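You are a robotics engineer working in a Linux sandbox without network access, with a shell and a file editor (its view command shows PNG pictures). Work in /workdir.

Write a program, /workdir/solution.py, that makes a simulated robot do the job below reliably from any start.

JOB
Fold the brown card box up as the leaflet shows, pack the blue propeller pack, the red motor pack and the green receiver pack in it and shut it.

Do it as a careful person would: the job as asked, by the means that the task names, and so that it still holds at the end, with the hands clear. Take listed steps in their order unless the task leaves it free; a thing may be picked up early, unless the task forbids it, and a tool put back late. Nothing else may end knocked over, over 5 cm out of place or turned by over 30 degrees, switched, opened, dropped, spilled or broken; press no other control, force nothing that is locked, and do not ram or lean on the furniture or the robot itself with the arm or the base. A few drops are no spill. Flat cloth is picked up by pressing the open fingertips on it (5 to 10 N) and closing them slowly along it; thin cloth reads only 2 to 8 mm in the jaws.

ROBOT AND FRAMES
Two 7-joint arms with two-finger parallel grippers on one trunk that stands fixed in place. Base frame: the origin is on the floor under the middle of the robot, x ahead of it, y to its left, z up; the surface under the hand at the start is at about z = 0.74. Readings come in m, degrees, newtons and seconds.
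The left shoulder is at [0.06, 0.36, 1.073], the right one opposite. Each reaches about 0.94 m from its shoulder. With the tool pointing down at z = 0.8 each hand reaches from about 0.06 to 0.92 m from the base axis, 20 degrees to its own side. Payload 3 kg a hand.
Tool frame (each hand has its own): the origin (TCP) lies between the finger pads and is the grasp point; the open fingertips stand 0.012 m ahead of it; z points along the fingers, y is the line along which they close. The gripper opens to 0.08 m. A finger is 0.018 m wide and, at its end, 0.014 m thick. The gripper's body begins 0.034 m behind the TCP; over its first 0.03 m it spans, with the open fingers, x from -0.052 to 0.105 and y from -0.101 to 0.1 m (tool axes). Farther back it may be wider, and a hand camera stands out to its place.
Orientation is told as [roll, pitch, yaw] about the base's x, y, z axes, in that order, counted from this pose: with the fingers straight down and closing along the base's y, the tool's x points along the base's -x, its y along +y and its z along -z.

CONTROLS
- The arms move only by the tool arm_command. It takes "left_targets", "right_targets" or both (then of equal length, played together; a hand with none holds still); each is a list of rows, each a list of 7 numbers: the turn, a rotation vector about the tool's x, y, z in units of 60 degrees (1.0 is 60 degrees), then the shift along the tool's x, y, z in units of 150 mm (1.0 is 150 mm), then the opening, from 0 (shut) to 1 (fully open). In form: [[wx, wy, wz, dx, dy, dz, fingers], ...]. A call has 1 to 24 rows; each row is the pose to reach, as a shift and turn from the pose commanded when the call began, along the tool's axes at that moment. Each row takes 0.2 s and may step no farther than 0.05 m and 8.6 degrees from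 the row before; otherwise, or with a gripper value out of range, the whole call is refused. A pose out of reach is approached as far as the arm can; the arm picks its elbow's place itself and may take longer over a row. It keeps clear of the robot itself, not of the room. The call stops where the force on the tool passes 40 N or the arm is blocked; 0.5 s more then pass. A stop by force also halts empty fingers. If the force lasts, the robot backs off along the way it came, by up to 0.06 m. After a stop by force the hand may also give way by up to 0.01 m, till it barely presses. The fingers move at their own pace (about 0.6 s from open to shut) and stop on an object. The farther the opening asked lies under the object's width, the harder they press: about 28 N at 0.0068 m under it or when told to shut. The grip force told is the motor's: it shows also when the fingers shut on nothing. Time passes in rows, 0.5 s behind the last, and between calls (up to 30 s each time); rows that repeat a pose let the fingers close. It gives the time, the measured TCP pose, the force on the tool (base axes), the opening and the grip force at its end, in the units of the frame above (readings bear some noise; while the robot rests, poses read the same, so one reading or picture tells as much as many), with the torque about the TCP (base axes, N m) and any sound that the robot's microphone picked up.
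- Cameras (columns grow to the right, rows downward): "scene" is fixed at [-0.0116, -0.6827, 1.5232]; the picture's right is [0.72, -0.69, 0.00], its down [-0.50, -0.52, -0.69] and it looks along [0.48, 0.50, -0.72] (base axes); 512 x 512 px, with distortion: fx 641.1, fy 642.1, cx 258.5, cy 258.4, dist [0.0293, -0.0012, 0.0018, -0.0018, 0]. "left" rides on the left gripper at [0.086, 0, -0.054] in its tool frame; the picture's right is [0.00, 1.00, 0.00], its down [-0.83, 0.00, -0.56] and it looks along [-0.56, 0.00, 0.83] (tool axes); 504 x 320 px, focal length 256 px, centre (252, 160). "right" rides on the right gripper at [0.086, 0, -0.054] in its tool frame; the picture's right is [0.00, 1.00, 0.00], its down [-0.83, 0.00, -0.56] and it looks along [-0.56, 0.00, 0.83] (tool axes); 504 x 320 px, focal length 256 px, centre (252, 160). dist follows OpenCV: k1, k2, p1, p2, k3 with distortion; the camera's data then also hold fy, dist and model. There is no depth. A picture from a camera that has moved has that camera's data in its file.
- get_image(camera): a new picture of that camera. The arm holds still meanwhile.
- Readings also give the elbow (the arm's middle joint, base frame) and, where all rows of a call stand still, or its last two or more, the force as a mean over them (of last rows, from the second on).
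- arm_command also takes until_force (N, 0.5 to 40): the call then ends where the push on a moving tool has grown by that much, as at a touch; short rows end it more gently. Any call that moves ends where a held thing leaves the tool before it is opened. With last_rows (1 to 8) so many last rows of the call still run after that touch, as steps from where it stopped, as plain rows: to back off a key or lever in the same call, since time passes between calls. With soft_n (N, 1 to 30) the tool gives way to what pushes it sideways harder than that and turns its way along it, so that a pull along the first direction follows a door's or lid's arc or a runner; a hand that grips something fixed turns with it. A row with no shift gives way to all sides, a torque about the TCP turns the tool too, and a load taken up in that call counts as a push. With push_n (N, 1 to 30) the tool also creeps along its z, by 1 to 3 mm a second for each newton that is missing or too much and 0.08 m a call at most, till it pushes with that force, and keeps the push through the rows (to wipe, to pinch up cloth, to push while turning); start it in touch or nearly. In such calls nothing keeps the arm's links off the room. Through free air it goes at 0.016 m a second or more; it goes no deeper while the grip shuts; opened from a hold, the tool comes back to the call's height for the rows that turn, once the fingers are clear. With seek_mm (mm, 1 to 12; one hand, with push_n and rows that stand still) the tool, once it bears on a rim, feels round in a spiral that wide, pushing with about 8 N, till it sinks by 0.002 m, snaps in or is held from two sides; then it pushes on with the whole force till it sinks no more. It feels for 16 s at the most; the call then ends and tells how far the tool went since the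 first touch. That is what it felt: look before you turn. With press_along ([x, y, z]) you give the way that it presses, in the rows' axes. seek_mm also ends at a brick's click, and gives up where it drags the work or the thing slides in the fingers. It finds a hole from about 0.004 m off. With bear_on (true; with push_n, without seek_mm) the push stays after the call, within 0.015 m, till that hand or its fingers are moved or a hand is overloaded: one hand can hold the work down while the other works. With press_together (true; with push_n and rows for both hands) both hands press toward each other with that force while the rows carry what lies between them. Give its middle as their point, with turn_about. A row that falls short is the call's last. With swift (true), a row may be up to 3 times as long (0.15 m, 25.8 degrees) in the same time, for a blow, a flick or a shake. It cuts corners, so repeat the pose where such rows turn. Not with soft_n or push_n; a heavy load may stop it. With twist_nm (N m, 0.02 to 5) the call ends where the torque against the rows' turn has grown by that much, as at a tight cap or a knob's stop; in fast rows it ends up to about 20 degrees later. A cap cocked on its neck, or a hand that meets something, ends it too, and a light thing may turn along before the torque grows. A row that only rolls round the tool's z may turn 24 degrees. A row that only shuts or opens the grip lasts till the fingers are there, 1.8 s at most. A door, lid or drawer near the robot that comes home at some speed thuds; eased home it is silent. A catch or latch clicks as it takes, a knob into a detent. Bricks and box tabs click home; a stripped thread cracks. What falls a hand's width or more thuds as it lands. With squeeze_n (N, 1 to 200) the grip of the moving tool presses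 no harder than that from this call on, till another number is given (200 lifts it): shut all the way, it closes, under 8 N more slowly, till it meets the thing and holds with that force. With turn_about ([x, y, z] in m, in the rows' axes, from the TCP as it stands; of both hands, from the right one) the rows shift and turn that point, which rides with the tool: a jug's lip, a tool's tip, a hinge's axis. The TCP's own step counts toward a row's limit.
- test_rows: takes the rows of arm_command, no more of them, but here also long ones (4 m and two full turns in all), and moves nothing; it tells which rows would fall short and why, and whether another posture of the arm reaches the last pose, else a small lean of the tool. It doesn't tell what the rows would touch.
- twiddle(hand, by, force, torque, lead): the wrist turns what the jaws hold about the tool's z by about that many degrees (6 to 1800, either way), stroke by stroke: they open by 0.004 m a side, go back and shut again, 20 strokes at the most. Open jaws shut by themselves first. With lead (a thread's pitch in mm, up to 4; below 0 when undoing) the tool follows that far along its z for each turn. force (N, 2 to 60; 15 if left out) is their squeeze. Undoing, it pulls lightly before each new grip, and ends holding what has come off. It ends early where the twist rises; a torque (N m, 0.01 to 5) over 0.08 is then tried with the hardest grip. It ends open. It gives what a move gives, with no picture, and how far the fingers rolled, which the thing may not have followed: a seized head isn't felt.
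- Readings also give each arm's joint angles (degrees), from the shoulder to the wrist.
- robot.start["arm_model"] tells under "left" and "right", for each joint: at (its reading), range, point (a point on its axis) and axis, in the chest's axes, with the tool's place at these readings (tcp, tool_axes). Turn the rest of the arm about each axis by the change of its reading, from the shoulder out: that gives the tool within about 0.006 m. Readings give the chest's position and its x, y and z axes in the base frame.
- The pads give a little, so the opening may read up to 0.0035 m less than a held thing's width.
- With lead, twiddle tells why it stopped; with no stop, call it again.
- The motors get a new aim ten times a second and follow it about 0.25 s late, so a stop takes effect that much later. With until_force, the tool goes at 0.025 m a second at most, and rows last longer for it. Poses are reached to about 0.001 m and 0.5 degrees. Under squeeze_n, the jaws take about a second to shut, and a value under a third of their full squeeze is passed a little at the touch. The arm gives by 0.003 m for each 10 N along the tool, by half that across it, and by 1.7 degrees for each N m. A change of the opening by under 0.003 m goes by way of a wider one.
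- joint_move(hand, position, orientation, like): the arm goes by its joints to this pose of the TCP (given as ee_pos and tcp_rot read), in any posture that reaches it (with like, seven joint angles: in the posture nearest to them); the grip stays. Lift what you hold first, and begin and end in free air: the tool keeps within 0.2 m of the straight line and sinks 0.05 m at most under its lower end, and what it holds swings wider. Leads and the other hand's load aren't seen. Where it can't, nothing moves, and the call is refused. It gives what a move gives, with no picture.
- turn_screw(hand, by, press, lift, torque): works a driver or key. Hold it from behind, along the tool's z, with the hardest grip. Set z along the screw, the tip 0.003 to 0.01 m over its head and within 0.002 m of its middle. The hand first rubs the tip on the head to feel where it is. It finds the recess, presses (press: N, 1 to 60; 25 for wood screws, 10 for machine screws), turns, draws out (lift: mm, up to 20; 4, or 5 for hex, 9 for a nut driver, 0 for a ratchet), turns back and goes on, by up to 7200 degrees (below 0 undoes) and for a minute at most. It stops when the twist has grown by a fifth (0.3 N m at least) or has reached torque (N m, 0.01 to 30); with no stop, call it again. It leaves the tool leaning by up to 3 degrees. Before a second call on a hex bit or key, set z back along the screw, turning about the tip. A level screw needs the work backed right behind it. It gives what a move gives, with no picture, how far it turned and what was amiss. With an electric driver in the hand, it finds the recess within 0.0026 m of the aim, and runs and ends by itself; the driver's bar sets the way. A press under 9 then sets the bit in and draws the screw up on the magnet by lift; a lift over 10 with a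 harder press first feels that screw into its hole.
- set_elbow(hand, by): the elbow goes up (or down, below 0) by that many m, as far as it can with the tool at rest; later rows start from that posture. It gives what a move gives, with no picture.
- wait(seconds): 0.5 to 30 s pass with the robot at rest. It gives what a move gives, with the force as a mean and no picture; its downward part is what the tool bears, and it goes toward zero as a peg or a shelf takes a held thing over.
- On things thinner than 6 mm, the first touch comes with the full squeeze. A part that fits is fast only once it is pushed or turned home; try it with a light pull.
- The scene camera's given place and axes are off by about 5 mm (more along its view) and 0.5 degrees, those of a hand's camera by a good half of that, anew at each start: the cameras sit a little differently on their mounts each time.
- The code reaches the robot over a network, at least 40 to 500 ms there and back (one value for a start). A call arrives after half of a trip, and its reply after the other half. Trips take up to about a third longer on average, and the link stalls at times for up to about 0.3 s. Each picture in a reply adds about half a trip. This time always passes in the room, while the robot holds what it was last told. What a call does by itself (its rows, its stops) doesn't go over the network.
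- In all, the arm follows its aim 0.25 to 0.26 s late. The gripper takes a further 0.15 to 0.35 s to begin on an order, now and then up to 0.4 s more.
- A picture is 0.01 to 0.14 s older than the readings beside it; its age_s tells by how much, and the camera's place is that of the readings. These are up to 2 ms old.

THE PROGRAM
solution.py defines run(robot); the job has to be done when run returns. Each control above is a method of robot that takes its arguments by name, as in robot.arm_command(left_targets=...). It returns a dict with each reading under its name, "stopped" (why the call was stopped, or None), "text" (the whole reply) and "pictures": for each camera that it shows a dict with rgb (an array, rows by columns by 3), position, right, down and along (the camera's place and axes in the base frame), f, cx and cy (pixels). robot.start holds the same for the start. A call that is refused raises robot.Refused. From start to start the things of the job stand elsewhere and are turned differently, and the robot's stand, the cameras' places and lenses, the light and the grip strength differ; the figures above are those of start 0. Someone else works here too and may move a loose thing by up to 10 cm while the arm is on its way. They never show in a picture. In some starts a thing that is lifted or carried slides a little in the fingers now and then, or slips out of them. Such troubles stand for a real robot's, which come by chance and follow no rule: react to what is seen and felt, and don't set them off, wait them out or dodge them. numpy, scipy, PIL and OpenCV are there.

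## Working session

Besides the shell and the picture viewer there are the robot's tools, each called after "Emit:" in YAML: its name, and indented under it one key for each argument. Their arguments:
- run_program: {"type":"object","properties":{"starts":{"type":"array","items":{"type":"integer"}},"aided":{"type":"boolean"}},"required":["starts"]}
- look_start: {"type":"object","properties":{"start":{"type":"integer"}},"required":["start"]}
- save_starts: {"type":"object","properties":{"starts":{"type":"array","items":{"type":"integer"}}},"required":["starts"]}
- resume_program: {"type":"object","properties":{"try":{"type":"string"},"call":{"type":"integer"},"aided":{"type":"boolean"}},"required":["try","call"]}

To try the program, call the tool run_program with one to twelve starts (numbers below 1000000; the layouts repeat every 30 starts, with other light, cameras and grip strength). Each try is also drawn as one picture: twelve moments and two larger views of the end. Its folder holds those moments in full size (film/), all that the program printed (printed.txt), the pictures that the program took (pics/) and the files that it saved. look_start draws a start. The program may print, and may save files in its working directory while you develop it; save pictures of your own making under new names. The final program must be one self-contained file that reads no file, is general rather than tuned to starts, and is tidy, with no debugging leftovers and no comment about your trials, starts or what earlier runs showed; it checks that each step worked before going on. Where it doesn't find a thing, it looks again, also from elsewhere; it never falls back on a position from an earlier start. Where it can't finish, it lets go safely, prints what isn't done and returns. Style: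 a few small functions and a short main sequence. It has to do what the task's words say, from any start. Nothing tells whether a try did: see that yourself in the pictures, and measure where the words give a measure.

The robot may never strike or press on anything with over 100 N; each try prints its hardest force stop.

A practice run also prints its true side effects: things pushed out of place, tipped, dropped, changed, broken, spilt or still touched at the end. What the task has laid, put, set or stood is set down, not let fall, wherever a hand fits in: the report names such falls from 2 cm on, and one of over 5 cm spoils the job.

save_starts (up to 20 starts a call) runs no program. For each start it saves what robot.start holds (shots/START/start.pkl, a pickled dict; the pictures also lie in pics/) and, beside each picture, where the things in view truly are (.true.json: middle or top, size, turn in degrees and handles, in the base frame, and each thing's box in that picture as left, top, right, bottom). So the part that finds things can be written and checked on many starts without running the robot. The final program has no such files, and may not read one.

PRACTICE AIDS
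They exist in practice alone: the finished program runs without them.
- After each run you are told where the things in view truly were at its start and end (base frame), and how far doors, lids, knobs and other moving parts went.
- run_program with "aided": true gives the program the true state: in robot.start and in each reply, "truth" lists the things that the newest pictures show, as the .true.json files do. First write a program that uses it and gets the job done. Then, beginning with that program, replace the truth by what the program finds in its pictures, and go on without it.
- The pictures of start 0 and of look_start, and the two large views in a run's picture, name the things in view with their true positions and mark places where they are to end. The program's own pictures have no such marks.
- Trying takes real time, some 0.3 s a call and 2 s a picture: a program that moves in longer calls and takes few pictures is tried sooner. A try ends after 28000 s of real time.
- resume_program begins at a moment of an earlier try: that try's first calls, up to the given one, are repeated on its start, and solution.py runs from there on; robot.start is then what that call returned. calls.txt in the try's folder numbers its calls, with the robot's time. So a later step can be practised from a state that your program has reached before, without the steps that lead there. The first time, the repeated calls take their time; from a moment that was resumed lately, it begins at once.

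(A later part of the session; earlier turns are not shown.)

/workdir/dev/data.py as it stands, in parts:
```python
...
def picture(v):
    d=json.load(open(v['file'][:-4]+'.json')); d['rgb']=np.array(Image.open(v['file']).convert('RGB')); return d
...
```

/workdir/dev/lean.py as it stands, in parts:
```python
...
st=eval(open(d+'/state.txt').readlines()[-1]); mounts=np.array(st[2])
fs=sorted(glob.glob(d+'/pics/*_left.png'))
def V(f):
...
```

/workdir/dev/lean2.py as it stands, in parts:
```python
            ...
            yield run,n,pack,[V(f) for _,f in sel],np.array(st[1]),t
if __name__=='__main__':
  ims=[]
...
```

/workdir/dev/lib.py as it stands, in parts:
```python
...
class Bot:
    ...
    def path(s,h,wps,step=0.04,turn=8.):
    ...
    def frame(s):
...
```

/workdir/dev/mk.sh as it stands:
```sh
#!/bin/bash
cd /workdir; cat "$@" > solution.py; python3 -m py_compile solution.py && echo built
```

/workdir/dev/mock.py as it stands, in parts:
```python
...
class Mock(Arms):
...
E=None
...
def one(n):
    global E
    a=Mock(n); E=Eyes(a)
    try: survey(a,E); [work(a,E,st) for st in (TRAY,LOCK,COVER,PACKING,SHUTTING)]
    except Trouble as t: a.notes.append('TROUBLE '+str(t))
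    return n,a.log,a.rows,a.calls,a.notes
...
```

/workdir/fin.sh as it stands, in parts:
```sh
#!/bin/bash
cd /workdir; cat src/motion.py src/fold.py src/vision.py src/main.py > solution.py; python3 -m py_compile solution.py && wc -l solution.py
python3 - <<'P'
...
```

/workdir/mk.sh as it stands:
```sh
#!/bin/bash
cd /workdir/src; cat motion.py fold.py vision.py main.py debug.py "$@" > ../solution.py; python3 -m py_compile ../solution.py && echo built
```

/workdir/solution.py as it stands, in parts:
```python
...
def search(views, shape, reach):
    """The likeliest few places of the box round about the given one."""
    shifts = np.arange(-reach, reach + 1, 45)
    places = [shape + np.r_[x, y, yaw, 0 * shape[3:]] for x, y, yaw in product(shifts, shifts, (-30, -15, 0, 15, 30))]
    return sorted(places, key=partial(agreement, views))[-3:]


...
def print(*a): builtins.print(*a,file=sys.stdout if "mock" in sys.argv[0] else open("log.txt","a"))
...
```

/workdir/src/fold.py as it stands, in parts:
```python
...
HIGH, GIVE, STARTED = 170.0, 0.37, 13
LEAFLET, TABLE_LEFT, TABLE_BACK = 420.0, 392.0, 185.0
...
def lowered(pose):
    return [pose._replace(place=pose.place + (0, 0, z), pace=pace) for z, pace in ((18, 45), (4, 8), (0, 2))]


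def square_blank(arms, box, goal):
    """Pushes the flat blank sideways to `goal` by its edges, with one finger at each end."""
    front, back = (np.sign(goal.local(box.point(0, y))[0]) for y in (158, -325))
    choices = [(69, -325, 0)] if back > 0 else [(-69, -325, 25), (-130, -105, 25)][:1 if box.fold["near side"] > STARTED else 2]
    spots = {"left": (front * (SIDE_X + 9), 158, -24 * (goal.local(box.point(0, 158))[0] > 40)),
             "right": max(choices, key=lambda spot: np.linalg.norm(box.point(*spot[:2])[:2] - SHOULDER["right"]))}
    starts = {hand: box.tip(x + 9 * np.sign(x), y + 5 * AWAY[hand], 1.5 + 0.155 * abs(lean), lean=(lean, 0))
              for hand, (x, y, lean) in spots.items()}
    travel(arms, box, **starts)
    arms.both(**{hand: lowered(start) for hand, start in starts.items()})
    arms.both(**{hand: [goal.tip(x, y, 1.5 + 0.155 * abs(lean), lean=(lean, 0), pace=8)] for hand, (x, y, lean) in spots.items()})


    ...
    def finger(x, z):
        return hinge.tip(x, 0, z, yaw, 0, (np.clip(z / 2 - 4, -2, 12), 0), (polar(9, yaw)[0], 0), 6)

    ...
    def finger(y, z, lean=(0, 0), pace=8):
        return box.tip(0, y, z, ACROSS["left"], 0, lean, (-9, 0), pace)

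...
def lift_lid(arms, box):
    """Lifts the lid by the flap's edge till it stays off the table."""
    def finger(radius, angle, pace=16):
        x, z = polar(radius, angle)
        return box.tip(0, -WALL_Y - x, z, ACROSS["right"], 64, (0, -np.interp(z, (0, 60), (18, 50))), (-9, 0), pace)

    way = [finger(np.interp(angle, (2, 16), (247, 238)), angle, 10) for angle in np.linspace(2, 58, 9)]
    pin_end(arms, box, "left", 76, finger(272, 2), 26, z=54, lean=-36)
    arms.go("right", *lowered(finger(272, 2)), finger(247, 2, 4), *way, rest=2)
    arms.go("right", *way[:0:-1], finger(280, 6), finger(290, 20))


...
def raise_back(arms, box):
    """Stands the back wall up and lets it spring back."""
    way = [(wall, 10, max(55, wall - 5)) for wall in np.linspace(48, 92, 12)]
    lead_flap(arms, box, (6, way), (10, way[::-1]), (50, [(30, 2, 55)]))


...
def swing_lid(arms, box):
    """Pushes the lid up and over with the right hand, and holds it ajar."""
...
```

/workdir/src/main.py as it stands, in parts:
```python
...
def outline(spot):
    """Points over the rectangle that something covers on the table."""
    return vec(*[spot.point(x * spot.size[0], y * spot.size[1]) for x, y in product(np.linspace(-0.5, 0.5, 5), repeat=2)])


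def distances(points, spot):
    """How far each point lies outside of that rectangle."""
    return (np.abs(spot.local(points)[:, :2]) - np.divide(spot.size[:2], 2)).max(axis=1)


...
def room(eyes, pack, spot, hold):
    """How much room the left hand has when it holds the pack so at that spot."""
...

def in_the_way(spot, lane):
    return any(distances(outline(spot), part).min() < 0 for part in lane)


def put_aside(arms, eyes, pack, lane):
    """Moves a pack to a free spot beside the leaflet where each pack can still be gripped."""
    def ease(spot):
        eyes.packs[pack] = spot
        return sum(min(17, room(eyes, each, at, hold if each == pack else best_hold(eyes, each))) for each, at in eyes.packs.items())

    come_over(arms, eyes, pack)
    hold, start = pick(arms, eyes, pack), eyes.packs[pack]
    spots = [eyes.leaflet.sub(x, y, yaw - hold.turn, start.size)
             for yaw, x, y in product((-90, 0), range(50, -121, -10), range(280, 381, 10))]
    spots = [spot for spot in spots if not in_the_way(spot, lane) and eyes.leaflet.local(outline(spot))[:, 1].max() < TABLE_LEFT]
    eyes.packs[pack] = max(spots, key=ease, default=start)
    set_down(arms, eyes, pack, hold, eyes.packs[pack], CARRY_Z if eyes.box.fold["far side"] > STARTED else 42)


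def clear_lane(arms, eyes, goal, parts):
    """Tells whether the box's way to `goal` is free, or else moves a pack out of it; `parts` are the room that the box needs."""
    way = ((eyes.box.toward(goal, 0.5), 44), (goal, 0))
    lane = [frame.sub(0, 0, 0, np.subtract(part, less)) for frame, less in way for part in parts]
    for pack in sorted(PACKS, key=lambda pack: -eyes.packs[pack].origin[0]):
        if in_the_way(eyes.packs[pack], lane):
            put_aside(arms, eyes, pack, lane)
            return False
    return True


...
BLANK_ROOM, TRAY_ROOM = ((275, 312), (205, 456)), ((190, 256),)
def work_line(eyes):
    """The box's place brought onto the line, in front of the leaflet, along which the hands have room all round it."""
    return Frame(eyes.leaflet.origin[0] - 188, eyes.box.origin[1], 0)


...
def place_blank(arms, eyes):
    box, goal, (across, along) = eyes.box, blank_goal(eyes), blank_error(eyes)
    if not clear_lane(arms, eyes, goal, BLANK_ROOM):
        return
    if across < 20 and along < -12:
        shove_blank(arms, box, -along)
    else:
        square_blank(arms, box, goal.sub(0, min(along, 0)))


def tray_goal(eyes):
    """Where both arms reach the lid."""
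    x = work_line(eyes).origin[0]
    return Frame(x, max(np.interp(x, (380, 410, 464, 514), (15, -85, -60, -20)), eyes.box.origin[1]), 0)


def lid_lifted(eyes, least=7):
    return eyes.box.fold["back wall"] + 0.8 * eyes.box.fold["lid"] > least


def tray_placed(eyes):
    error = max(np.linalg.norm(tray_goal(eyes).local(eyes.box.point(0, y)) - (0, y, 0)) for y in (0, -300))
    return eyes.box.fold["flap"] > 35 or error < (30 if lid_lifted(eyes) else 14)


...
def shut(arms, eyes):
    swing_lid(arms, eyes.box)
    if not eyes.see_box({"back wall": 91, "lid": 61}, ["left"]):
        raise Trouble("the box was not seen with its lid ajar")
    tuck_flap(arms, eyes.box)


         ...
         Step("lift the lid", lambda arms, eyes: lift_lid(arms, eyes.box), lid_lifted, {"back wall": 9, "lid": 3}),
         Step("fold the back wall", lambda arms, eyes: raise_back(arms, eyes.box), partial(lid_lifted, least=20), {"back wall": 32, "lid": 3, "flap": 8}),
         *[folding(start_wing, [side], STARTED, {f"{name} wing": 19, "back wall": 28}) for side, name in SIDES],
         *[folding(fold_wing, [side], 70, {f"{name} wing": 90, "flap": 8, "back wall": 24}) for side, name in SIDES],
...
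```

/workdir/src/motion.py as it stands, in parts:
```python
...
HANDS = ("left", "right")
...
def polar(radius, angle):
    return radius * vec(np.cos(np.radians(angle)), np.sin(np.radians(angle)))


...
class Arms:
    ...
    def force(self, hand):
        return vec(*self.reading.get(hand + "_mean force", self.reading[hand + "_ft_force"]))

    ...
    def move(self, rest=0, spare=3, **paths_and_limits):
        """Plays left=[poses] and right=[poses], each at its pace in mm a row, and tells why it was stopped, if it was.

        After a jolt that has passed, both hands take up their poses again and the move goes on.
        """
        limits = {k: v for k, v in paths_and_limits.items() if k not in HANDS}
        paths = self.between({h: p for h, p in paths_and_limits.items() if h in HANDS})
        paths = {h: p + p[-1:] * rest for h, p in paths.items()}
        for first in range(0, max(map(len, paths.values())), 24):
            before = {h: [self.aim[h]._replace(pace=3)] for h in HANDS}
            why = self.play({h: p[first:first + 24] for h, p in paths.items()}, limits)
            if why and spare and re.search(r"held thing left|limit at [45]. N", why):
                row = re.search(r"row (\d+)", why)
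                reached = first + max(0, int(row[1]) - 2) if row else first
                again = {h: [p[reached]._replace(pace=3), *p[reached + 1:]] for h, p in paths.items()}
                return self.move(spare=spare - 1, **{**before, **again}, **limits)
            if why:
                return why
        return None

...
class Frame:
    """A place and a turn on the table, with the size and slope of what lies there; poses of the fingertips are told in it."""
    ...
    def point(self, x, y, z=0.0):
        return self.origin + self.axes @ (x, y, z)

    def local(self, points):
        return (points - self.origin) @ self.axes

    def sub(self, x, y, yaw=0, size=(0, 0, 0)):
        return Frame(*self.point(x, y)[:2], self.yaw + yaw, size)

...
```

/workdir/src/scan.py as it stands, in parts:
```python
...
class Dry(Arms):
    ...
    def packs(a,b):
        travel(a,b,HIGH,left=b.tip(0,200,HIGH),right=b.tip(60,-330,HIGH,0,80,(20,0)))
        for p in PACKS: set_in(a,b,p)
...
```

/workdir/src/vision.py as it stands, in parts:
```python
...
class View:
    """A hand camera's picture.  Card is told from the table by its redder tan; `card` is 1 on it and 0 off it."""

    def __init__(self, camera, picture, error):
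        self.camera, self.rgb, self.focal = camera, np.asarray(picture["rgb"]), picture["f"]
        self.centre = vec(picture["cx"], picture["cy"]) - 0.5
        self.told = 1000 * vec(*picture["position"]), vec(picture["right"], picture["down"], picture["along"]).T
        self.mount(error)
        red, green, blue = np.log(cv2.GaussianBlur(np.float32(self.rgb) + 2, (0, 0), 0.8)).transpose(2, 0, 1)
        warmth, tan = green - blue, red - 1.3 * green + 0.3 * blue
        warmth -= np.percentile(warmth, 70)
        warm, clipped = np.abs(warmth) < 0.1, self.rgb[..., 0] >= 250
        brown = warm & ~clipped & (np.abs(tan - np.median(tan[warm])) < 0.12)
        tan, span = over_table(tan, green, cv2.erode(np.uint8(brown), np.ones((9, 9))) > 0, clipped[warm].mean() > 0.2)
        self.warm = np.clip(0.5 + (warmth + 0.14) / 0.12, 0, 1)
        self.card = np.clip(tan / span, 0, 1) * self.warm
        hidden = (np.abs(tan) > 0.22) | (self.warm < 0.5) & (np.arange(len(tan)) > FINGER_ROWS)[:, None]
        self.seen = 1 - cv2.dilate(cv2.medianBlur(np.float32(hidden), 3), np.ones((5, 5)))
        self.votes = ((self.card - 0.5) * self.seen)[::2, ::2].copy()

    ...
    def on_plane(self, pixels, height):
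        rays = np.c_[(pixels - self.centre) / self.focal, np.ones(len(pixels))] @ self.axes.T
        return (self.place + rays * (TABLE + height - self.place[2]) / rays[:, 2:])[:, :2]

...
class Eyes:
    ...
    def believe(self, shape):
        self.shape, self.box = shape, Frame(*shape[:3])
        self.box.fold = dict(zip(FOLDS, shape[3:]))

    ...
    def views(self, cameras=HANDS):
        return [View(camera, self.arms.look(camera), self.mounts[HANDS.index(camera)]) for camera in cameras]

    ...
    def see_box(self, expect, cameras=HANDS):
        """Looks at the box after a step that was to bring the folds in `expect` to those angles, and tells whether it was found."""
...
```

```bash
cd /workdir; python3 - <<'E'
import re,glob
for f in sorted(glob.glob('runs/137_*/log.txt')+glob.glob('runs/144_*/log.txt')):
    L=open(f).read().split('\n')
    S=[l for l in L if 'swing_lid' in l]
    if S: print(f[5:17], re.search(r'b\[[^\]]*\]\S*',S[0])[0], re.search(r'b\[[^\]]*\]\S*',S[-2])[0], re.search(r'b\[[^\]]*\]\S*',S[-1])[0])
E
tail -3 runs/144_start315/state.txt | cut -c1-600; grep -n "def resumed" -A12 solution.py
```

```text
137_start264 b[ 0 -1  0]0 b[-1  8  0]0 b[-1 11  0]0
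137_start265 b[0 0 0]0 b[-1  4  0]0 b[-1  8  0]0
137_start266 b[-1 -1 -1]0 b[-2  6 -1]0 b[-1 12 -1]0
137_start267 b[-1 -1  0]-0 b[-1  3  0]-0 b[-1  7  0]-0
137_start268 b[ 0 -1 -1]0 b[ 0  6 -1]0 b[ 0 10 -1]0
137_start271 b[-1 -1  0]-0 b[-2  5  0]-0 b[-1  8  0]-0
137_start275 b[-1 -1  0]-0 b[-1  5  0]-0 b[-1  9  0]-0
137_start276 b[-1 -1  0]0 b[0 4 0]0 b[0 8 0]0
137_start277 b[ 0 -1  0]-0 b[0 5 0]-0 b[1 9 0]-0
137_start278 b[-1  0 -1]0 b[-1  7 -1]0 b[ 0 10 -1]0
137_start280 b[0 0 0]-0 b[0 4 0]-0 b[ 2 12  0]-0
144_start313 b[-1  1  0]-0 b[-2  8  0]-0 b[-1 12  0]-0
144_start315 b[-1 -2  0]0 b[0 4 0]0 b[1 9 0]0
(514, [368.08, 30.68, -1.06, 88.58, 84.97, 95.0, 26.91, 0.0, 58.05, 89.79, 88.16, 90.0, 96.41, 89.17, 90.21, 90.0, 90.84], [[-2.344, -1.058, -3.223, 0.13, 0.336, -0.083, -0.64], [-0.878, -2.458, 1.333, 0.197, 0.099, -0.219, -0.507]], [554.0, -270.0], {'blue propeller pack': (364.9206237792969, -5.444524765014648, 179.60906219482422, (84, 34, 18)), 'red motor pack': (402.2585754394531, 54.954734802246094, 179.8323211669922, (44, 40, 20)), 'green receiver pack': (341.76727294921875, 58.96204376220703, 179.4312515258789, (58, 34, 17))})
(525, [368.3, 40.07, -0.9, 88.58, 84.97, 95.0, 90.6, 62.55, 58.86, 89.7, 88.16, 90.0, 96.41, 90.41, 90.21, 90.0, 90.84], [[-2.344, -1.058, -3.223, 0.13, 0.336, -0.083, -0.64], [-0.878, -2.458, 1.333, 0.197, 0.099, -0.219, -0.507]], [554.0, -270.0], {'blue propeller pack': (364.9206237792969, -5.444524765014648, 179.60906219482422, (84, 34, 18)), 'red motor pack': (402.2585754394531, 54.954734802246094, 179.8323211669922, (44, 40, 20)), 'green receiver pack': (344.1297302246094, 63.24773025512695, 178.1017837524414, (58, 34, 17))})
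(536, [370.44, 43.68, -1.14, 88.58, 84.97, 95.0, 87.75, 88.05, 87.0, 90.07, 88.16, 90.0, 96.41, 89.26, 90.21, 90.0, 90.84], [[-2.344, -1.058, -3.223, 0.13, 0.336, -0.083, -0.64], [-0.878, -2.458, 1.333, 0.197, 0.099, -0.219, -0.507]], [554.0, -270.0], {'blue propeller pack': (364.9206237792969, -5.444524765014648, 179.60906219482422, (84, 34, 18)), 'red motor pack': (402.2585754394531, 54.954734802246094, 179.8323211669922, (44, 40, 20)), 'green receiver pack': (344.1297302246094, 63.24773025512695, 178.1017837524414, (58, 34, 17))})
1375:def resumed(robot,state):
1376-    arms=Arms(Spy(robot)); eyes=Eyes(arms); _,shape,mounts,leaf,packs=state
1377-    eyes.believe(np.array(shape)); eyes.mounts=np.array(mounts); eyes.leaflet=Frame(*leaf,0); eyes.packs={p:Frame(*packs[p.name]) for p in PACKS}
1378-    return arms,eyes
1379-STATE=(335, [367.11, 28.86, -1.34, 90.36, 85.0, 95.0, 22.29, 0.0, 2.56, 90.33, 91.52, 90.02, 92.15, 89.79, 90.92, 90.04, 90.88], [[2.922, 1.133, 4.875, 0.106, -0.144, -0.13, -0.44], [-1.782, -0.921, 5.809, -0.263, -0.141, -0.069, -0.543]], [554.0, -216.0], {'blue propeller pack': (524.4381103515625, 122.0386962890625, 90.12716528773308, (84, 34, 18)), 'red motor pack': (604.551513671875, 72.45345306396484, 90.32405245304108, (44, 40, 20)), 'green receiver pack': (537.4420776367188, 41.1201057434082, 157.6943130493164, (58, 34, 17))})
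1380-def run(robot):
1381-    arms,eyes=resumed(robot,STATE); arms.clicks=2
1382-    fold_flap(arms,eyes.box)
1383-    look_over(arms,eyes,{'flap':56,'back wall':30})
1384-    raise_back(arms,eyes.box)
1385-    look_over(arms,eyes,{'back wall': 32, 'lid': 3, 'flap': 8})
1386-    fold_flap(arms,eyes.box)
1387-    look_over(arms,eyes,{'flap':56,'back wall':30})
```

```bash
cd /workdir; cp -r src /tmp/src_before; python3 - <<'E'
import sys; sys.path.insert(0,'dev'); from ed import sub
sub('src/vision.py',[('''    """A hand camera's picture.  Card is told from the table by its redder tan; `card` is 1 on it and 0 off it."""

    def __init__(self, camera, picture, error):''','''    """A hand camera's picture.  Card is told from the table, which ends at y = `brink`, by its redder tan; `card` is 1 on it and 0 off it."""

    def __init__(self, camera, picture, error, brink=np.inf):'''),
('''        warmth -= np.percentile(warmth, 70)
        warm, clipped = np.abs(warmth) < 0.1, self.rgb[..., 0] >= 250
''','''        table = self.on_plane(np.indices(tan.shape)[::-1].reshape(2, -1).T, 0)[:, 1].reshape(tan.shape) < brink
        warmth -= np.percentile(warmth[table], 70)
        warm, clipped = table & (np.abs(warmth) < 0.1), self.rgb[..., 0] >= 250
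'''),
('''        return [View(camera, self.arms.look(camera), self.mounts[HANDS.index(camera)]) for camera in cameras]''',
'''        brink = self.leaflet.origin[1] + TABLE_LEFT if self.leaflet else np.inf
        return [View(camera, self.arms.look(camera), self.mounts[HANDS.index(camera)], brink) for camera in cameras]''')])
E
cat > dev/ajar.py <<'E'
import sys,json,glob,re,cv2,numpy as np
def load(d):
    g={}; exec(''.join(open(f'{d}/{n}.py').read() for n in('motion','fold','vision','main')),g); return g
def pic(f):
    j=json.load(open(f.replace('.png','.json'))); j['rgb']=cv2.imread(f)[...,::-1].copy(); return j
class A:
    def __init__(s,fs): s.fs=list(fs)
    def look(s,c): return pic(s.fs.pop(0))
def eyes(g,state,fs):
    e=g['Eyes'](A(fs)); _,shape,mounts,leaf,packs=state
    e.believe(np.array(shape)); e.mounts=np.array(mounts); e.leaflet=g['Frame'](*leaf,0); return e
def ajars(run):
    return [f.replace('.json','.png') for f in sorted(glob.glob(run+'/pics/*_left.json')) if json.load(open(f))['along'][1]<-0.4 and 0.93<json.load(open(f))['position'][2]<0.96 and int(f.split('/')[-1][:3])>200]
G=[load('/tmp/src_before'),load('src')]
for g in G:
    def wrap(g,r=g['refine']):
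        def f(*a):
            o=r(*a); g['FIT'].append(round(o[2],2)); return o
        return f
    g['refine']=wrap(g)
def test(name,st,f):
    out=[]
    for k,g in enumerate(G):
        e=eyes(g,st,[f]); g['FIT']=[]
        if k: e.believe(np.r_[e.box.point(0,9.5)[:2],e.shape[2:]])
        ok=e.see_box({"back wall":91,"lid":61},['left']); out.append(f"{ok} {[float(x) for x in g['FIT']]} {np.round(e.shape[:3]-st[1][:3],1)}")
    print(name,' | '.join(out))
if __name__=='__main__':
  for run in sorted(glob.glob('runs/137_*')+glob.glob('runs/144_*')):
    S=[eval(l) for l in open(run+'/state.txt')]
    if ajars(run): test(run,S[-3],ajars(run)[-1])
  st=list(S[-3]); st[1][1]=49; P='runs/143_start315/pics/'
  for a,b,c in (('483','484','494'),('505','506','519')):
    G[1]['FIT']=[]; e=eyes(G[1],st,[P+a+'_left.png',P+b+'_right.png']); print(e.see_box({'back wall':28,'lid':30 if a=='505' else 0}),e.shape[:3],G[1]['FIT']); st[1]=list(e.shape); test(c,st,P+c+'_left.png')
E
python3 dev/ajar.py
```

```text
runs/137_start264 True [0.89] [ 1.5 11.9  0.8] | True [0.9] [ 2.8 11.5  0.2]
runs/137_start265 True [0.95] [-0.9  7.4  0.1] | True [0.94] [-0.7  7.3  0. ]
runs/137_start266 True [0.94] [-1.1 11.2  0.7] | True [0.93] [-2.1 11.2  0.6]
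runs/137_start267 True [0.9] [-1.9  7.4  0.1] | True [0.91] [-1.4  7.6  0.1]
runs/137_start268 True [0.86] [-0.6 10.7  0.3] | True [0.88] [ 0.5 10.7  0.3]
runs/137_start271 True [0.86] [-0.9 10.1  0.8] | True [0.87] [-1.5  9.9  0.8]
runs/137_start275 True [0.89] [-0.4  8.5 -0.1] | True [0.88] [-0.4  8.4 -0.1]
runs/137_start276 True [0.84] [-0.1  7.4 -0.2] | True [0.87] [-0.2  7.5 -0.3]
runs/137_start277 True [0.98] [1.4 8.7 0.2] | True [0.99] [2.  8.9 0.2]
runs/137_start278 True [0.89] [-0.1 11.5  0. ] | True [0.88] [ 0.1 11.4  0. ]
runs/137_start280 True [0.91] [ 0.8 12.7 -0.1] | True [0.89] [ 1.  12.5 -0.1]
runs/144_start313 True [0.93] [ 1.3 11.   0.6] | True [0.93] [ 1.3 11.   0.5]
runs/144_start315 True [0.92] [0.2 9.4 0.2] | True [0.92] [0.3 9.  0.1]
True [3.65449373e+02 4.99617674e+01 4.06700763e-04] [np.float64(0.89)]
494 False [0.56, 0.21] [0. 0. 0.] | True [0.87] [-0.   9.2  0. ]
True [365.69254319  71.61820634   1.18249389] [np.float64(0.87)]
519 False [0.0, 0.0] [0. 0. 0.] | True [0.88] [ 0.3  7.2 -0.4]
```

```bash
cd /workdir; python3 - <<'E'
import sys; sys.path.insert(0,'dev'); from ed import sub
sub('src/vision.py',[('''        table = self.on_plane(np.indices(tan.shape)[::-1].reshape(2, -1).T, 0)[:, 1].reshape(tan.shape) < brink
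''','''        y = self.on_plane(np.indices(tan.shape)[::-1].reshape(2, -1).T, 0)[:, 1].reshape(tan.shape)
        table = y < max(brink, np.percentile(y, 40))
''')])
sub('src/motion.py',[('''                return self.move(spare=spare - 1, **{**before, **again}, **limits)''',
'''                slack = {h: p for h, p in before.items() if self.force(h)[2] < 15}
                return self.move(spare=spare - 1, **{**slack, **again}, **limits)'''),
('both hands take up their poses again and the move goes on','a hand that has gone slack takes up its pose again and the move goes on')])
sub('src/fold.py',[('"left", 76, finger(272, 2)','"left", 78, finger(272, 2)'),
('''lowered(start) for hand, start in starts.items()})''','''lowered(start) for hand, start in starts.items()}, until_force=20)''')])
sub('src/main.py',[('''def in_the_way(spot, lane):
    return any(distances(outline(spot), part).min() < 0 for part in lane)''','''def in_the_way(spot, lane, margin=0):
    return any(distances(outline(spot), part).min() < margin for part in lane)'''),
('not in_the_way(spot, lane) and','not in_the_way(spot, lane, 5) and'),
('def clear_lane(arms, eyes, goal, parts):','def clear_lane(arms, eyes, goal, parts, *fingers):'),
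('''is free, or else moves a pack out of it; `parts` are the room that the box needs."""''','''and the `fingers`' spots are free, or else moves a pack away; `parts` are the box's room."""'''),
('''    lane = [frame.sub(0, 0, 0, np.subtract(part, less)) for frame, less in way for part in parts]''',
'''    lane = [*fingers, *[frame.sub(0, 0, 0, np.subtract(part, less)) for frame, less in way for part in parts]]'''),
('clear_lane(arms, eyes, goal, BLANK_ROOM)','clear_lane(arms, eyes, goal, BLANK_ROOM, box.sub(0, 163, 0, (212, 30)))'),
('''    """Where both arms reach the lid."""
    x = work_line(eyes).origin[0]
    return Frame(x, max(np.interp(x, (380, 410, 464, 514), (15, -85, -60, -20)), eyes.box.origin[1]), 0)''',
'''    """Where both arms reach the lid, away from the table's left end."""
    x, y, _ = work_line(eyes).origin
    return Frame(x, max(np.interp(x, (380, 410, 464, 514), (15, -85, -60, -20)), min(y, eyes.leaflet.origin[1] + TABLE_LEFT - 150)), 0)'''),
('''    return eyes.box.fold["flap"] > 35 or error <''','''    return error <'''),
('''    swing_lid(arms, eyes.box)
''','''    swing_lid(arms, eyes.box)
    eyes.believe(np.r_[eyes.box.point(0, 9)[:2], eyes.shape[2:]])  # the push slides the tray along
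'''),
('''lambda arms, eyes: raise_back(arms, eyes.box), partial(lid_lifted, least=20), {''','''lambda arms, eyes: raise_back(arms, eyes.box),
              lambda eyes: lid_lifted(eyes, 20) or eyes.box.fold["far wing"] > STARTED, {''')])
E
cat dev/mock.py | head -60; timeout 550 python3 dev/mock.py 2>&1 | tail -32 | cut -c1-200
```

```text
"""kinematic dry run of the whole job: python3 dev/mock.py [layouts]"""
import sys,json,glob,pickle,os
sys.path[:0]=['/workdir/dev']
from kin import *
from multiprocessing import Pool
src=''.join(open('/workdir/src/'+f).read() for f in('motion.py','fold.py','vision.py','main.py')); exec(compile(src,'sol','exec'))
NAMES=['far side','near side','far front ear','near front ear','far back ear','near back ear','front wall','wall top','inner wall','back wall','lid','far wing','near wing','flap']
def layout(s):
    T={}
    for f in glob.glob(f'/workdir/shots/{s}/pics/*.true.json'):
        t=json.load(open(f)); t=t.get('things',t) if isinstance(t,dict) else t
        for x in t: T[x['name'].replace('brown card box ','')]=x
    return T
class Any:
    def __matmul__(s,o): return np.array([26.,26,26])
    def __getitem__(s,o): return 28. if sys._getframe(1).f_code.co_name!='shove_blank' else 0.
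    def __sub__(s,o): return np.zeros(3)
def holds_it(*a): return True
KIN='-k' in sys.argv
class Mock(Arms):
    clicks=property(lambda s:2,lambda s,v:None)
    def __init__(s,n):
        st=pickle.load(open(f'/workdir/shots/{n}/start.pkl','rb')); s.reading=st; s.truth=layout(n); s.robot=s
        s.aim={h:Arms.pose(s,h) for h in HANDS}; s.q={h:np.array(st[h+'_joint angles']) for h in HANDS}; s.log={}; s.rows=0; s.calls=0
        s.S={h:spheres(h,s.q[h]) for h in HANDS}; s.notes=[]
        s.leaf=vec(*s.truth['box leaflet']['centre']); s.foot=1000*s.leaf[0]-96.5
    def pose(s,h): return s.aim[h]
    def force(s,h): return Any()
    def unwind(s,h): pass
    def grip(s,h,g,q=200): s.go(h,s.shifted(h,gap=g),rest=1); return 5.5
    def move(s,rest=0,**kw):
        fr=sys._getframe(1); names=[]
        while fr:
            if fr.f_code.co_filename=='sol' and fr.f_code.co_name not in('go','both','work','<lambda>','move'): names.append(fr.f_code.co_name)
            fr=fr.f_back
        tag='/'.join(names[::-1][:2])
        P=s.between({h:p for h,p in kw.items() if h in HANDS}); n=max(map(len,P.values())); s.rows+=n+rest; s.calls+=(n+rest+23)//24
        last={h:s.aim[h] for h in P}
        for i in range(n*KIN):
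            cur={h:p[min(i,len(p)-1)] for h,p in P.items()}
            if i<n-1 and all(np.linalg.norm(cur[h].place-last[h].place)<35 and np.abs(cur[h].axes-last[h].axes).max()<0.2 for h in P): continue
            last=cur; m=s.log.setdefault(tag,{})
            def note(k,v,w=''):
                if v<m.get(k,(1e9,))[0]: m[k]=(round(v),w)
            for h,p in cur.items():
                s.q[h],e=ik(h,p.place/1000,p.axes,s.q[h],it=25); s.S[h]=spheres(h,s.q[h],p.gap/80)
                lo,hi=np.array(M[h]['range']).T; mg=np.minimum(s.q[h]-lo,hi-s.q[h]); mg[3]=min(mg[3],(s.q[h][3]-25)/2)
                note('joint',mg.min() if e<0.002 else -1000*e,f'{h[0]}{mg.argmin()+1}{p.place.round()}')
                C=np.array([x[1] for x in s.S[h]]); r=np.array([x[2] for x in s.S[h]])
                d=np.maximum((s.foot/1000-C[:,0])*0.866+(C[:,2]-0.74)*0.5,np.maximum(np.abs(C[:,1]-s.leaf[1])-0.21,C[:,2]-1.005))-r
                note('leaf',1000*d.min(),h[0]+s.S[h][d.argmin()][0])
                d=np.maximum(np.maximum(s.leaf[0]-0.04-C[:,0],C[:,1]-s.leaf[1]-0.31),np.abs(C[:,2]-1.24)-0.05)-r; note('shelf',1000*d.min(),h[0]+s.S[h][d.argmin()][0])
                pz=min((p.place+p.axes@v)[2]-740 for v in((105,20,-38),(105,-20,-38),(30,101,-34),(-30,101,-34),(30,-101,-34),(-30,-101,-34))); note('table',pz,h[0])
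            c=clear(s.S['left'],s.S['right']); note('arms',c[0],c[1]+'-'+c[2])
        s.aim.update({h:p[-1] for h,p in P.items()})
class Eyes:
    def __init__(s,a):
        s.arms=a
        s.a=a; s.hindered=Counter(); T=a.truth; t=T['brown card box']; s.fold=dict.fromkeys(NAMES,0.); s.set(Frame(*1000*vec(*t['centre'][:2]),t['yaw']%360-180))
        s.leaflet=Frame(a.foot,1000*a.leaf[1],0); s.packs={p:Frame(*1000*vec(*T[p.name]['centre'][:2]),T[p.name]['yaw'],p.size) for p in PACKS}
multiprocessing.pool.RemoteTraceback: 
"""
Traceback (most recent call last):
  File "/workdir/dev/mock.py", line 92, in one
    try: survey(a,E); [work(a,E,st) for st in (TRAY,LOCK,COVER,PACKING,SHUTTING)]
                       ~~~~^^^^^^^^
  File "sol", line 1267, in work
  File "sol", line 1191, in shut
AttributeError: 'Eyes' object has no attribute 'shape'
"""

The above exception was the direct cause of the following exception:

Traceback (most recent call last):
  File "/workdir/dev/mock.py", line 97, in <module>
    with Pool(2) as p: out=p.map(one,N)
                           ~~~~~^^^^^^^
AttributeError: 'Eyes' object has no attribute 'shape'
```

```bash
cd /workdir; sed -i 's/^class Eyes:$/class Eyes:\n    shape=np.zeros(5)/' dev/mock.py; sed -n '62,110p' dev/mock.py | cut -c1-220; timeout 550 python3 dev/mock.py 2>&1 | tail -32 | cut -c1-160
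```

```text
    def set(s,b): s.box=b; b.fold=s.fold
    def find_things(s,v): return True
    def views(s): return []
    def folded(s,e): return e
    def believe(s,e): s.fold.update(e)
    def see_box(s,expect,c=0): s.fold.update(expect); return True
    def see_pack(s,p): return True
def wrap(name,after):
    f=globals()[name]
    def g(*a): r=f(*a); after(*a); return r
    globals()[name]=g
E=None
_hs=hold_sides
def hold_sides(*a):
    try: _hs(*a)
    except Trouble: pass
wrap('square_blank',lambda a,b,g:(E.set(g),a.notes.append(f'square{g.origin[:2].round()}')))
wrap('slide',lambda a,b,g:(E.set(g),a.notes.append(f'slide{g.origin[:2].round()}')))
wrap('shove_blank',lambda a,b,w:(E.set(b.sub(0,w)),a.notes.append(f'shove{w:.0f}')))
_pick=pick
def pick(a,e,p):
    h=_pick(a,e,p); r=room(E,p,E.packs[p],h); a.notes.append(f'{p.name[0]}{h.shift:.0f}/{h.turn} room{r:.0f}'+(str(terms(E,p,E.packs[p],h)) if r<15 else '')); return h
def terms(eyes,pack,spot,hold):
    hand=hand_at(spot,hold); pose=hand.tip(0,0,GRIP_Z); x,y,z=eyes.leaflet.local(pose.place+GRIPPER@pose.axes.T).T
    taken=np.vstack([outline(hand),outline(spot)]); walls=distances(outline(hand),eyes.box.sub(0,0,0,(2*SIDE_X,2*WALL_Y)))
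    T=dict(leaf=np.maximum(0.5*z-0.866*x,np.abs(y)-LEAFLET/2).min(),back=TABLE_BACK-x.max(),sh=np.linalg.norm(pose.place[:2]-SHOULDER['left'])-295,walls=max(8+walls.min(),4-walls.max()),**{o.name[0]:10+distances(taken,at
    return {k:round(v) for k,v in T.items() if v<15}
wrap('set_down',lambda a,e,p,h,s,z:(a.notes.append(('' if np.linalg.norm(s.origin-E.box.origin)<80 else f'->{E.leaflet.local(s.origin)[:2].round()}{s.yaw} room{room(E,p,s,h):.0f}')),E.packs.update({p:s})))
def one(n):
    global E
    a=Mock(n); E=Eyes(a)
    try: survey(a,E); [work(a,E,st) for st in (TRAY,LOCK,COVER,PACKING,SHUTTING)]
    except Trouble as t: a.notes.append('TROUBLE '+str(t))
    return n,a.log,a.rows,a.calls,a.notes
if __name__=='__main__':
    N=[int(x) for x in sys.argv[1:] if x!='-k'] or range(30)
    with Pool(2) as p: out=p.map(one,N)
    for o in out: print(o[0],o[2],' '.join(o[4]))
    for tag in dict.fromkeys(t for o in out for t in o[1]):
        line=tag.ljust(30)
        for k,lim in(('arms',20),('joint',3),('leaf',10),('shelf',20),('table',4)):
            v=sorted((o[1][tag][k][0],o[0],o[1][tag][k][1]) for o in out if tag in o[1]); bad=[x[1] for x in v if x[0]<lim]
            if bad: line+=f" {k} {v[0][0]}@{v[0][1]}:{v[0][2]} BAD{bad[:8]}{len(bad)}"
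        if 'BAD' in line: print(line)
multiprocessing.pool.RemoteTraceback: 
"""
Traceback (most recent call last):
  File "/workdir/dev/mock.py", line 93, in one
    try: survey(a,E); [work(a,E,st) for st in (TRAY,LOCK,COVER,PACKING,SHUTTING)]
                       ~~~~^^^^^^^^
  File "sol", line 1267, in work
  File "sol", line 1191, in shut
  File "/workdir/dev/mock.py", line 66, in believe
    def believe(s,e): s.fold.update(e)
                      ~~~~~~~~~~~~~^^^
TypeError: cannot convert dictionary update sequence element #0 to a sequence
"""

The above exception was the direct cause of the following exception:

Traceback (most recent call last):
  File "/workdir/dev/mock.py", line 98, in <module>
    with Pool(2) as p: out=p.map(one,N)
                           ~~~~~^^^^^^^
TypeError: cannot convert dictionary update sequence element #0 to a sequence
```

```bash
cd /workdir; sed -i 's/def believe(s,e): s.fold.update(e)/def believe(s,e): isinstance(e,dict) and s.fold.update(e)/' dev/mock.py; timeout 550 python3 dev/mock.py > /tmp/mock.txt 2>&1; python3 - <<'E'
import re
for l in open('/tmp/mock.txt'):
    print(l.split()[0], 'asides',l.count('->'),'minroom',min(map(int,re.findall(r'room(-?\d+)',l)),default=None), l[l.find('TROUBLE'):].strip() if 'TROUBLE' in l else '',end=' ; ')
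E
python3 dev/ajar.py | tail -4
```

```text
While asides 0 minroom None  ; While asides 0 minroom None  ; While asides 0 minroom None  ; While asides 0 minroom None  ; While asides 0 minroom None  ; While asides 0 minroom None  ; While asides 0 minroom None  ; While asides 0 minroom None  ; While asides 0 minroom None  ; While asides 0 minroom None  ; While asides 0 minroom None  ; While asides 0 minroom None  ; While asides 0 minroom None  ; While asides 0 minroom None  ; While asides 0 minroom None  ; While asides 0 minroom None  ; While asides 0 minroom None  ; While asides 0 minroom None  ; While asides 0 minroom None  ; While asides 0 minroom None  ; While asides 0 minroom None  ; While asides 0 minroom None  ; While asides 0 minroom None  ; While asides 0 minroom None  ; While asides 0 minroom None  ; While asides 0 minroom None  ; While asides 0 minroom None  ; While asides 0 minroom None  ; While asides 0 minroom None  ; While asides 0 minroom None  ; 0 asides 0 minroom 19  ; 1 asides 2 minroom 11  ; 2 asides 1 minroom 15  ; 3 asides 1 minroom 18  ; 4 asides 2 minroom 18  ; 5 asides 0 minroom 36  ; 6 asides 2 minroom 18  ; 7 asides 2 minroom 11  ; 8 asides 0 minroom 30  ; 9 asides 1 minroom 18  ; 10 asides 1 minroom 22  ; 11 asides 0 minroom 36  ; 12 asides 2 minroom 19  ; 13 asides 2 minroom 18  ; 14 asides 2 minroom 18  ; 15 asides 3 minroom 11  ; 16 asides 2 minroom 12  ; 17 asides 0 minroom 21  ; 18 asides 1 minroom 20  ; 19 asides 1 minroom 18  ; 20 asides 0 minroom 35  ; 21 asides 1 minroom 20  ; 22 asides 0 minroom 19  ; 23 asides 0 minroom 16  ; 24 asides 2 minroom 18  ; 25 asides 1 minroom 18  ; 26 asides 0 minroom 33  ; 27 asides 3 minroom 18  ; 28 asides 0 minroom 31  ; 29 asides 3 minroom 18  ; True [3.65449373e+02 4.99617674e+01 4.06700763e-04] [np.float64(0.89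)]
494 False [0.56, 0.21] [0. 0. 0.] | True [0.87] [-0.   9.2  0. ]
True [365.69254319  71.61820634   1.18249389] [np.float64(0.87)]
519 False [0.0, 0.0] [0. 0. 0.] | True [0.88] [ 0.3  7.2 -0.4]
```

```bash
cd /workdir; grep While /tmp/mock.txt | sort | uniq -c; cat > dev/mc.py <<'E'
"""planning with noise and packs moved by someone"""
import sys,io,contextlib
s=open('/workdir/dev/mock.py').read(); exec(s[:s.index("if __name__=='__main__'")])
rng=None
def jiggle(a,e,p,h,s,z): E.packs[p]=Frame(*(s.origin[:2]+rng.normal(0,1.5,2)),s.yaw+rng.normal(0,1.5),s.size)
wrap('set_down',jiggle)
_co=come_over
def come_over(a,e,p):
    if rng.random()<0.25 and not a.moved:
        for _ in range(50):
            o=E.packs[p]; n=Frame(*(o.origin[:2]+polar(rng.uniform(30,100),rng.uniform(0,360))),o.yaw+rng.uniform(-20,20),o.size); L=E.leaflet.local(outline(n))
            room_=(250,290) if E.fold['front wall']<80 else (150,180)
            if L[:,1].max()<400 and L[:,0].min()>-310 and (L[:,0].max()<0 or L[:,1].min()>215) and L[:,0].max()<150 and distances(outline(n),E.box.sub(0,0,0,room_)).min()>3 and (E.fold['front wall']>80 or distances(outline(n),E.box.sub(0,0,0,(145,395))).min()>3) and all(distances(outline(n),q).min()>3 for k,q in E.packs.items() if k!=p):
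                E.packs[p]=n; a.moved=1; a.notes.append(f'MOVED {p.name[0]}{E.leaflet.local(n.origin)[:2].round()}'); break
    _co(a,e,p)
Mock.moved=0
def two(x):
    global rng; rng=np.random.default_rng(x)
    with contextlib.redirect_stdout(io.StringIO()): o=one(x%30)
    return x,' '.join(o[4])
for x in range(int(sys.argv[1]),int(sys.argv[2])): print(*two(x),flush=True)
E
(nice -n 19 python3 dev/mc.py 0 240 > /tmp/mc.txt 2>&1 &) ; ./mk.sh
```

```text
     30 While trying to shut the lid: the flap came down on the front wall
built
```

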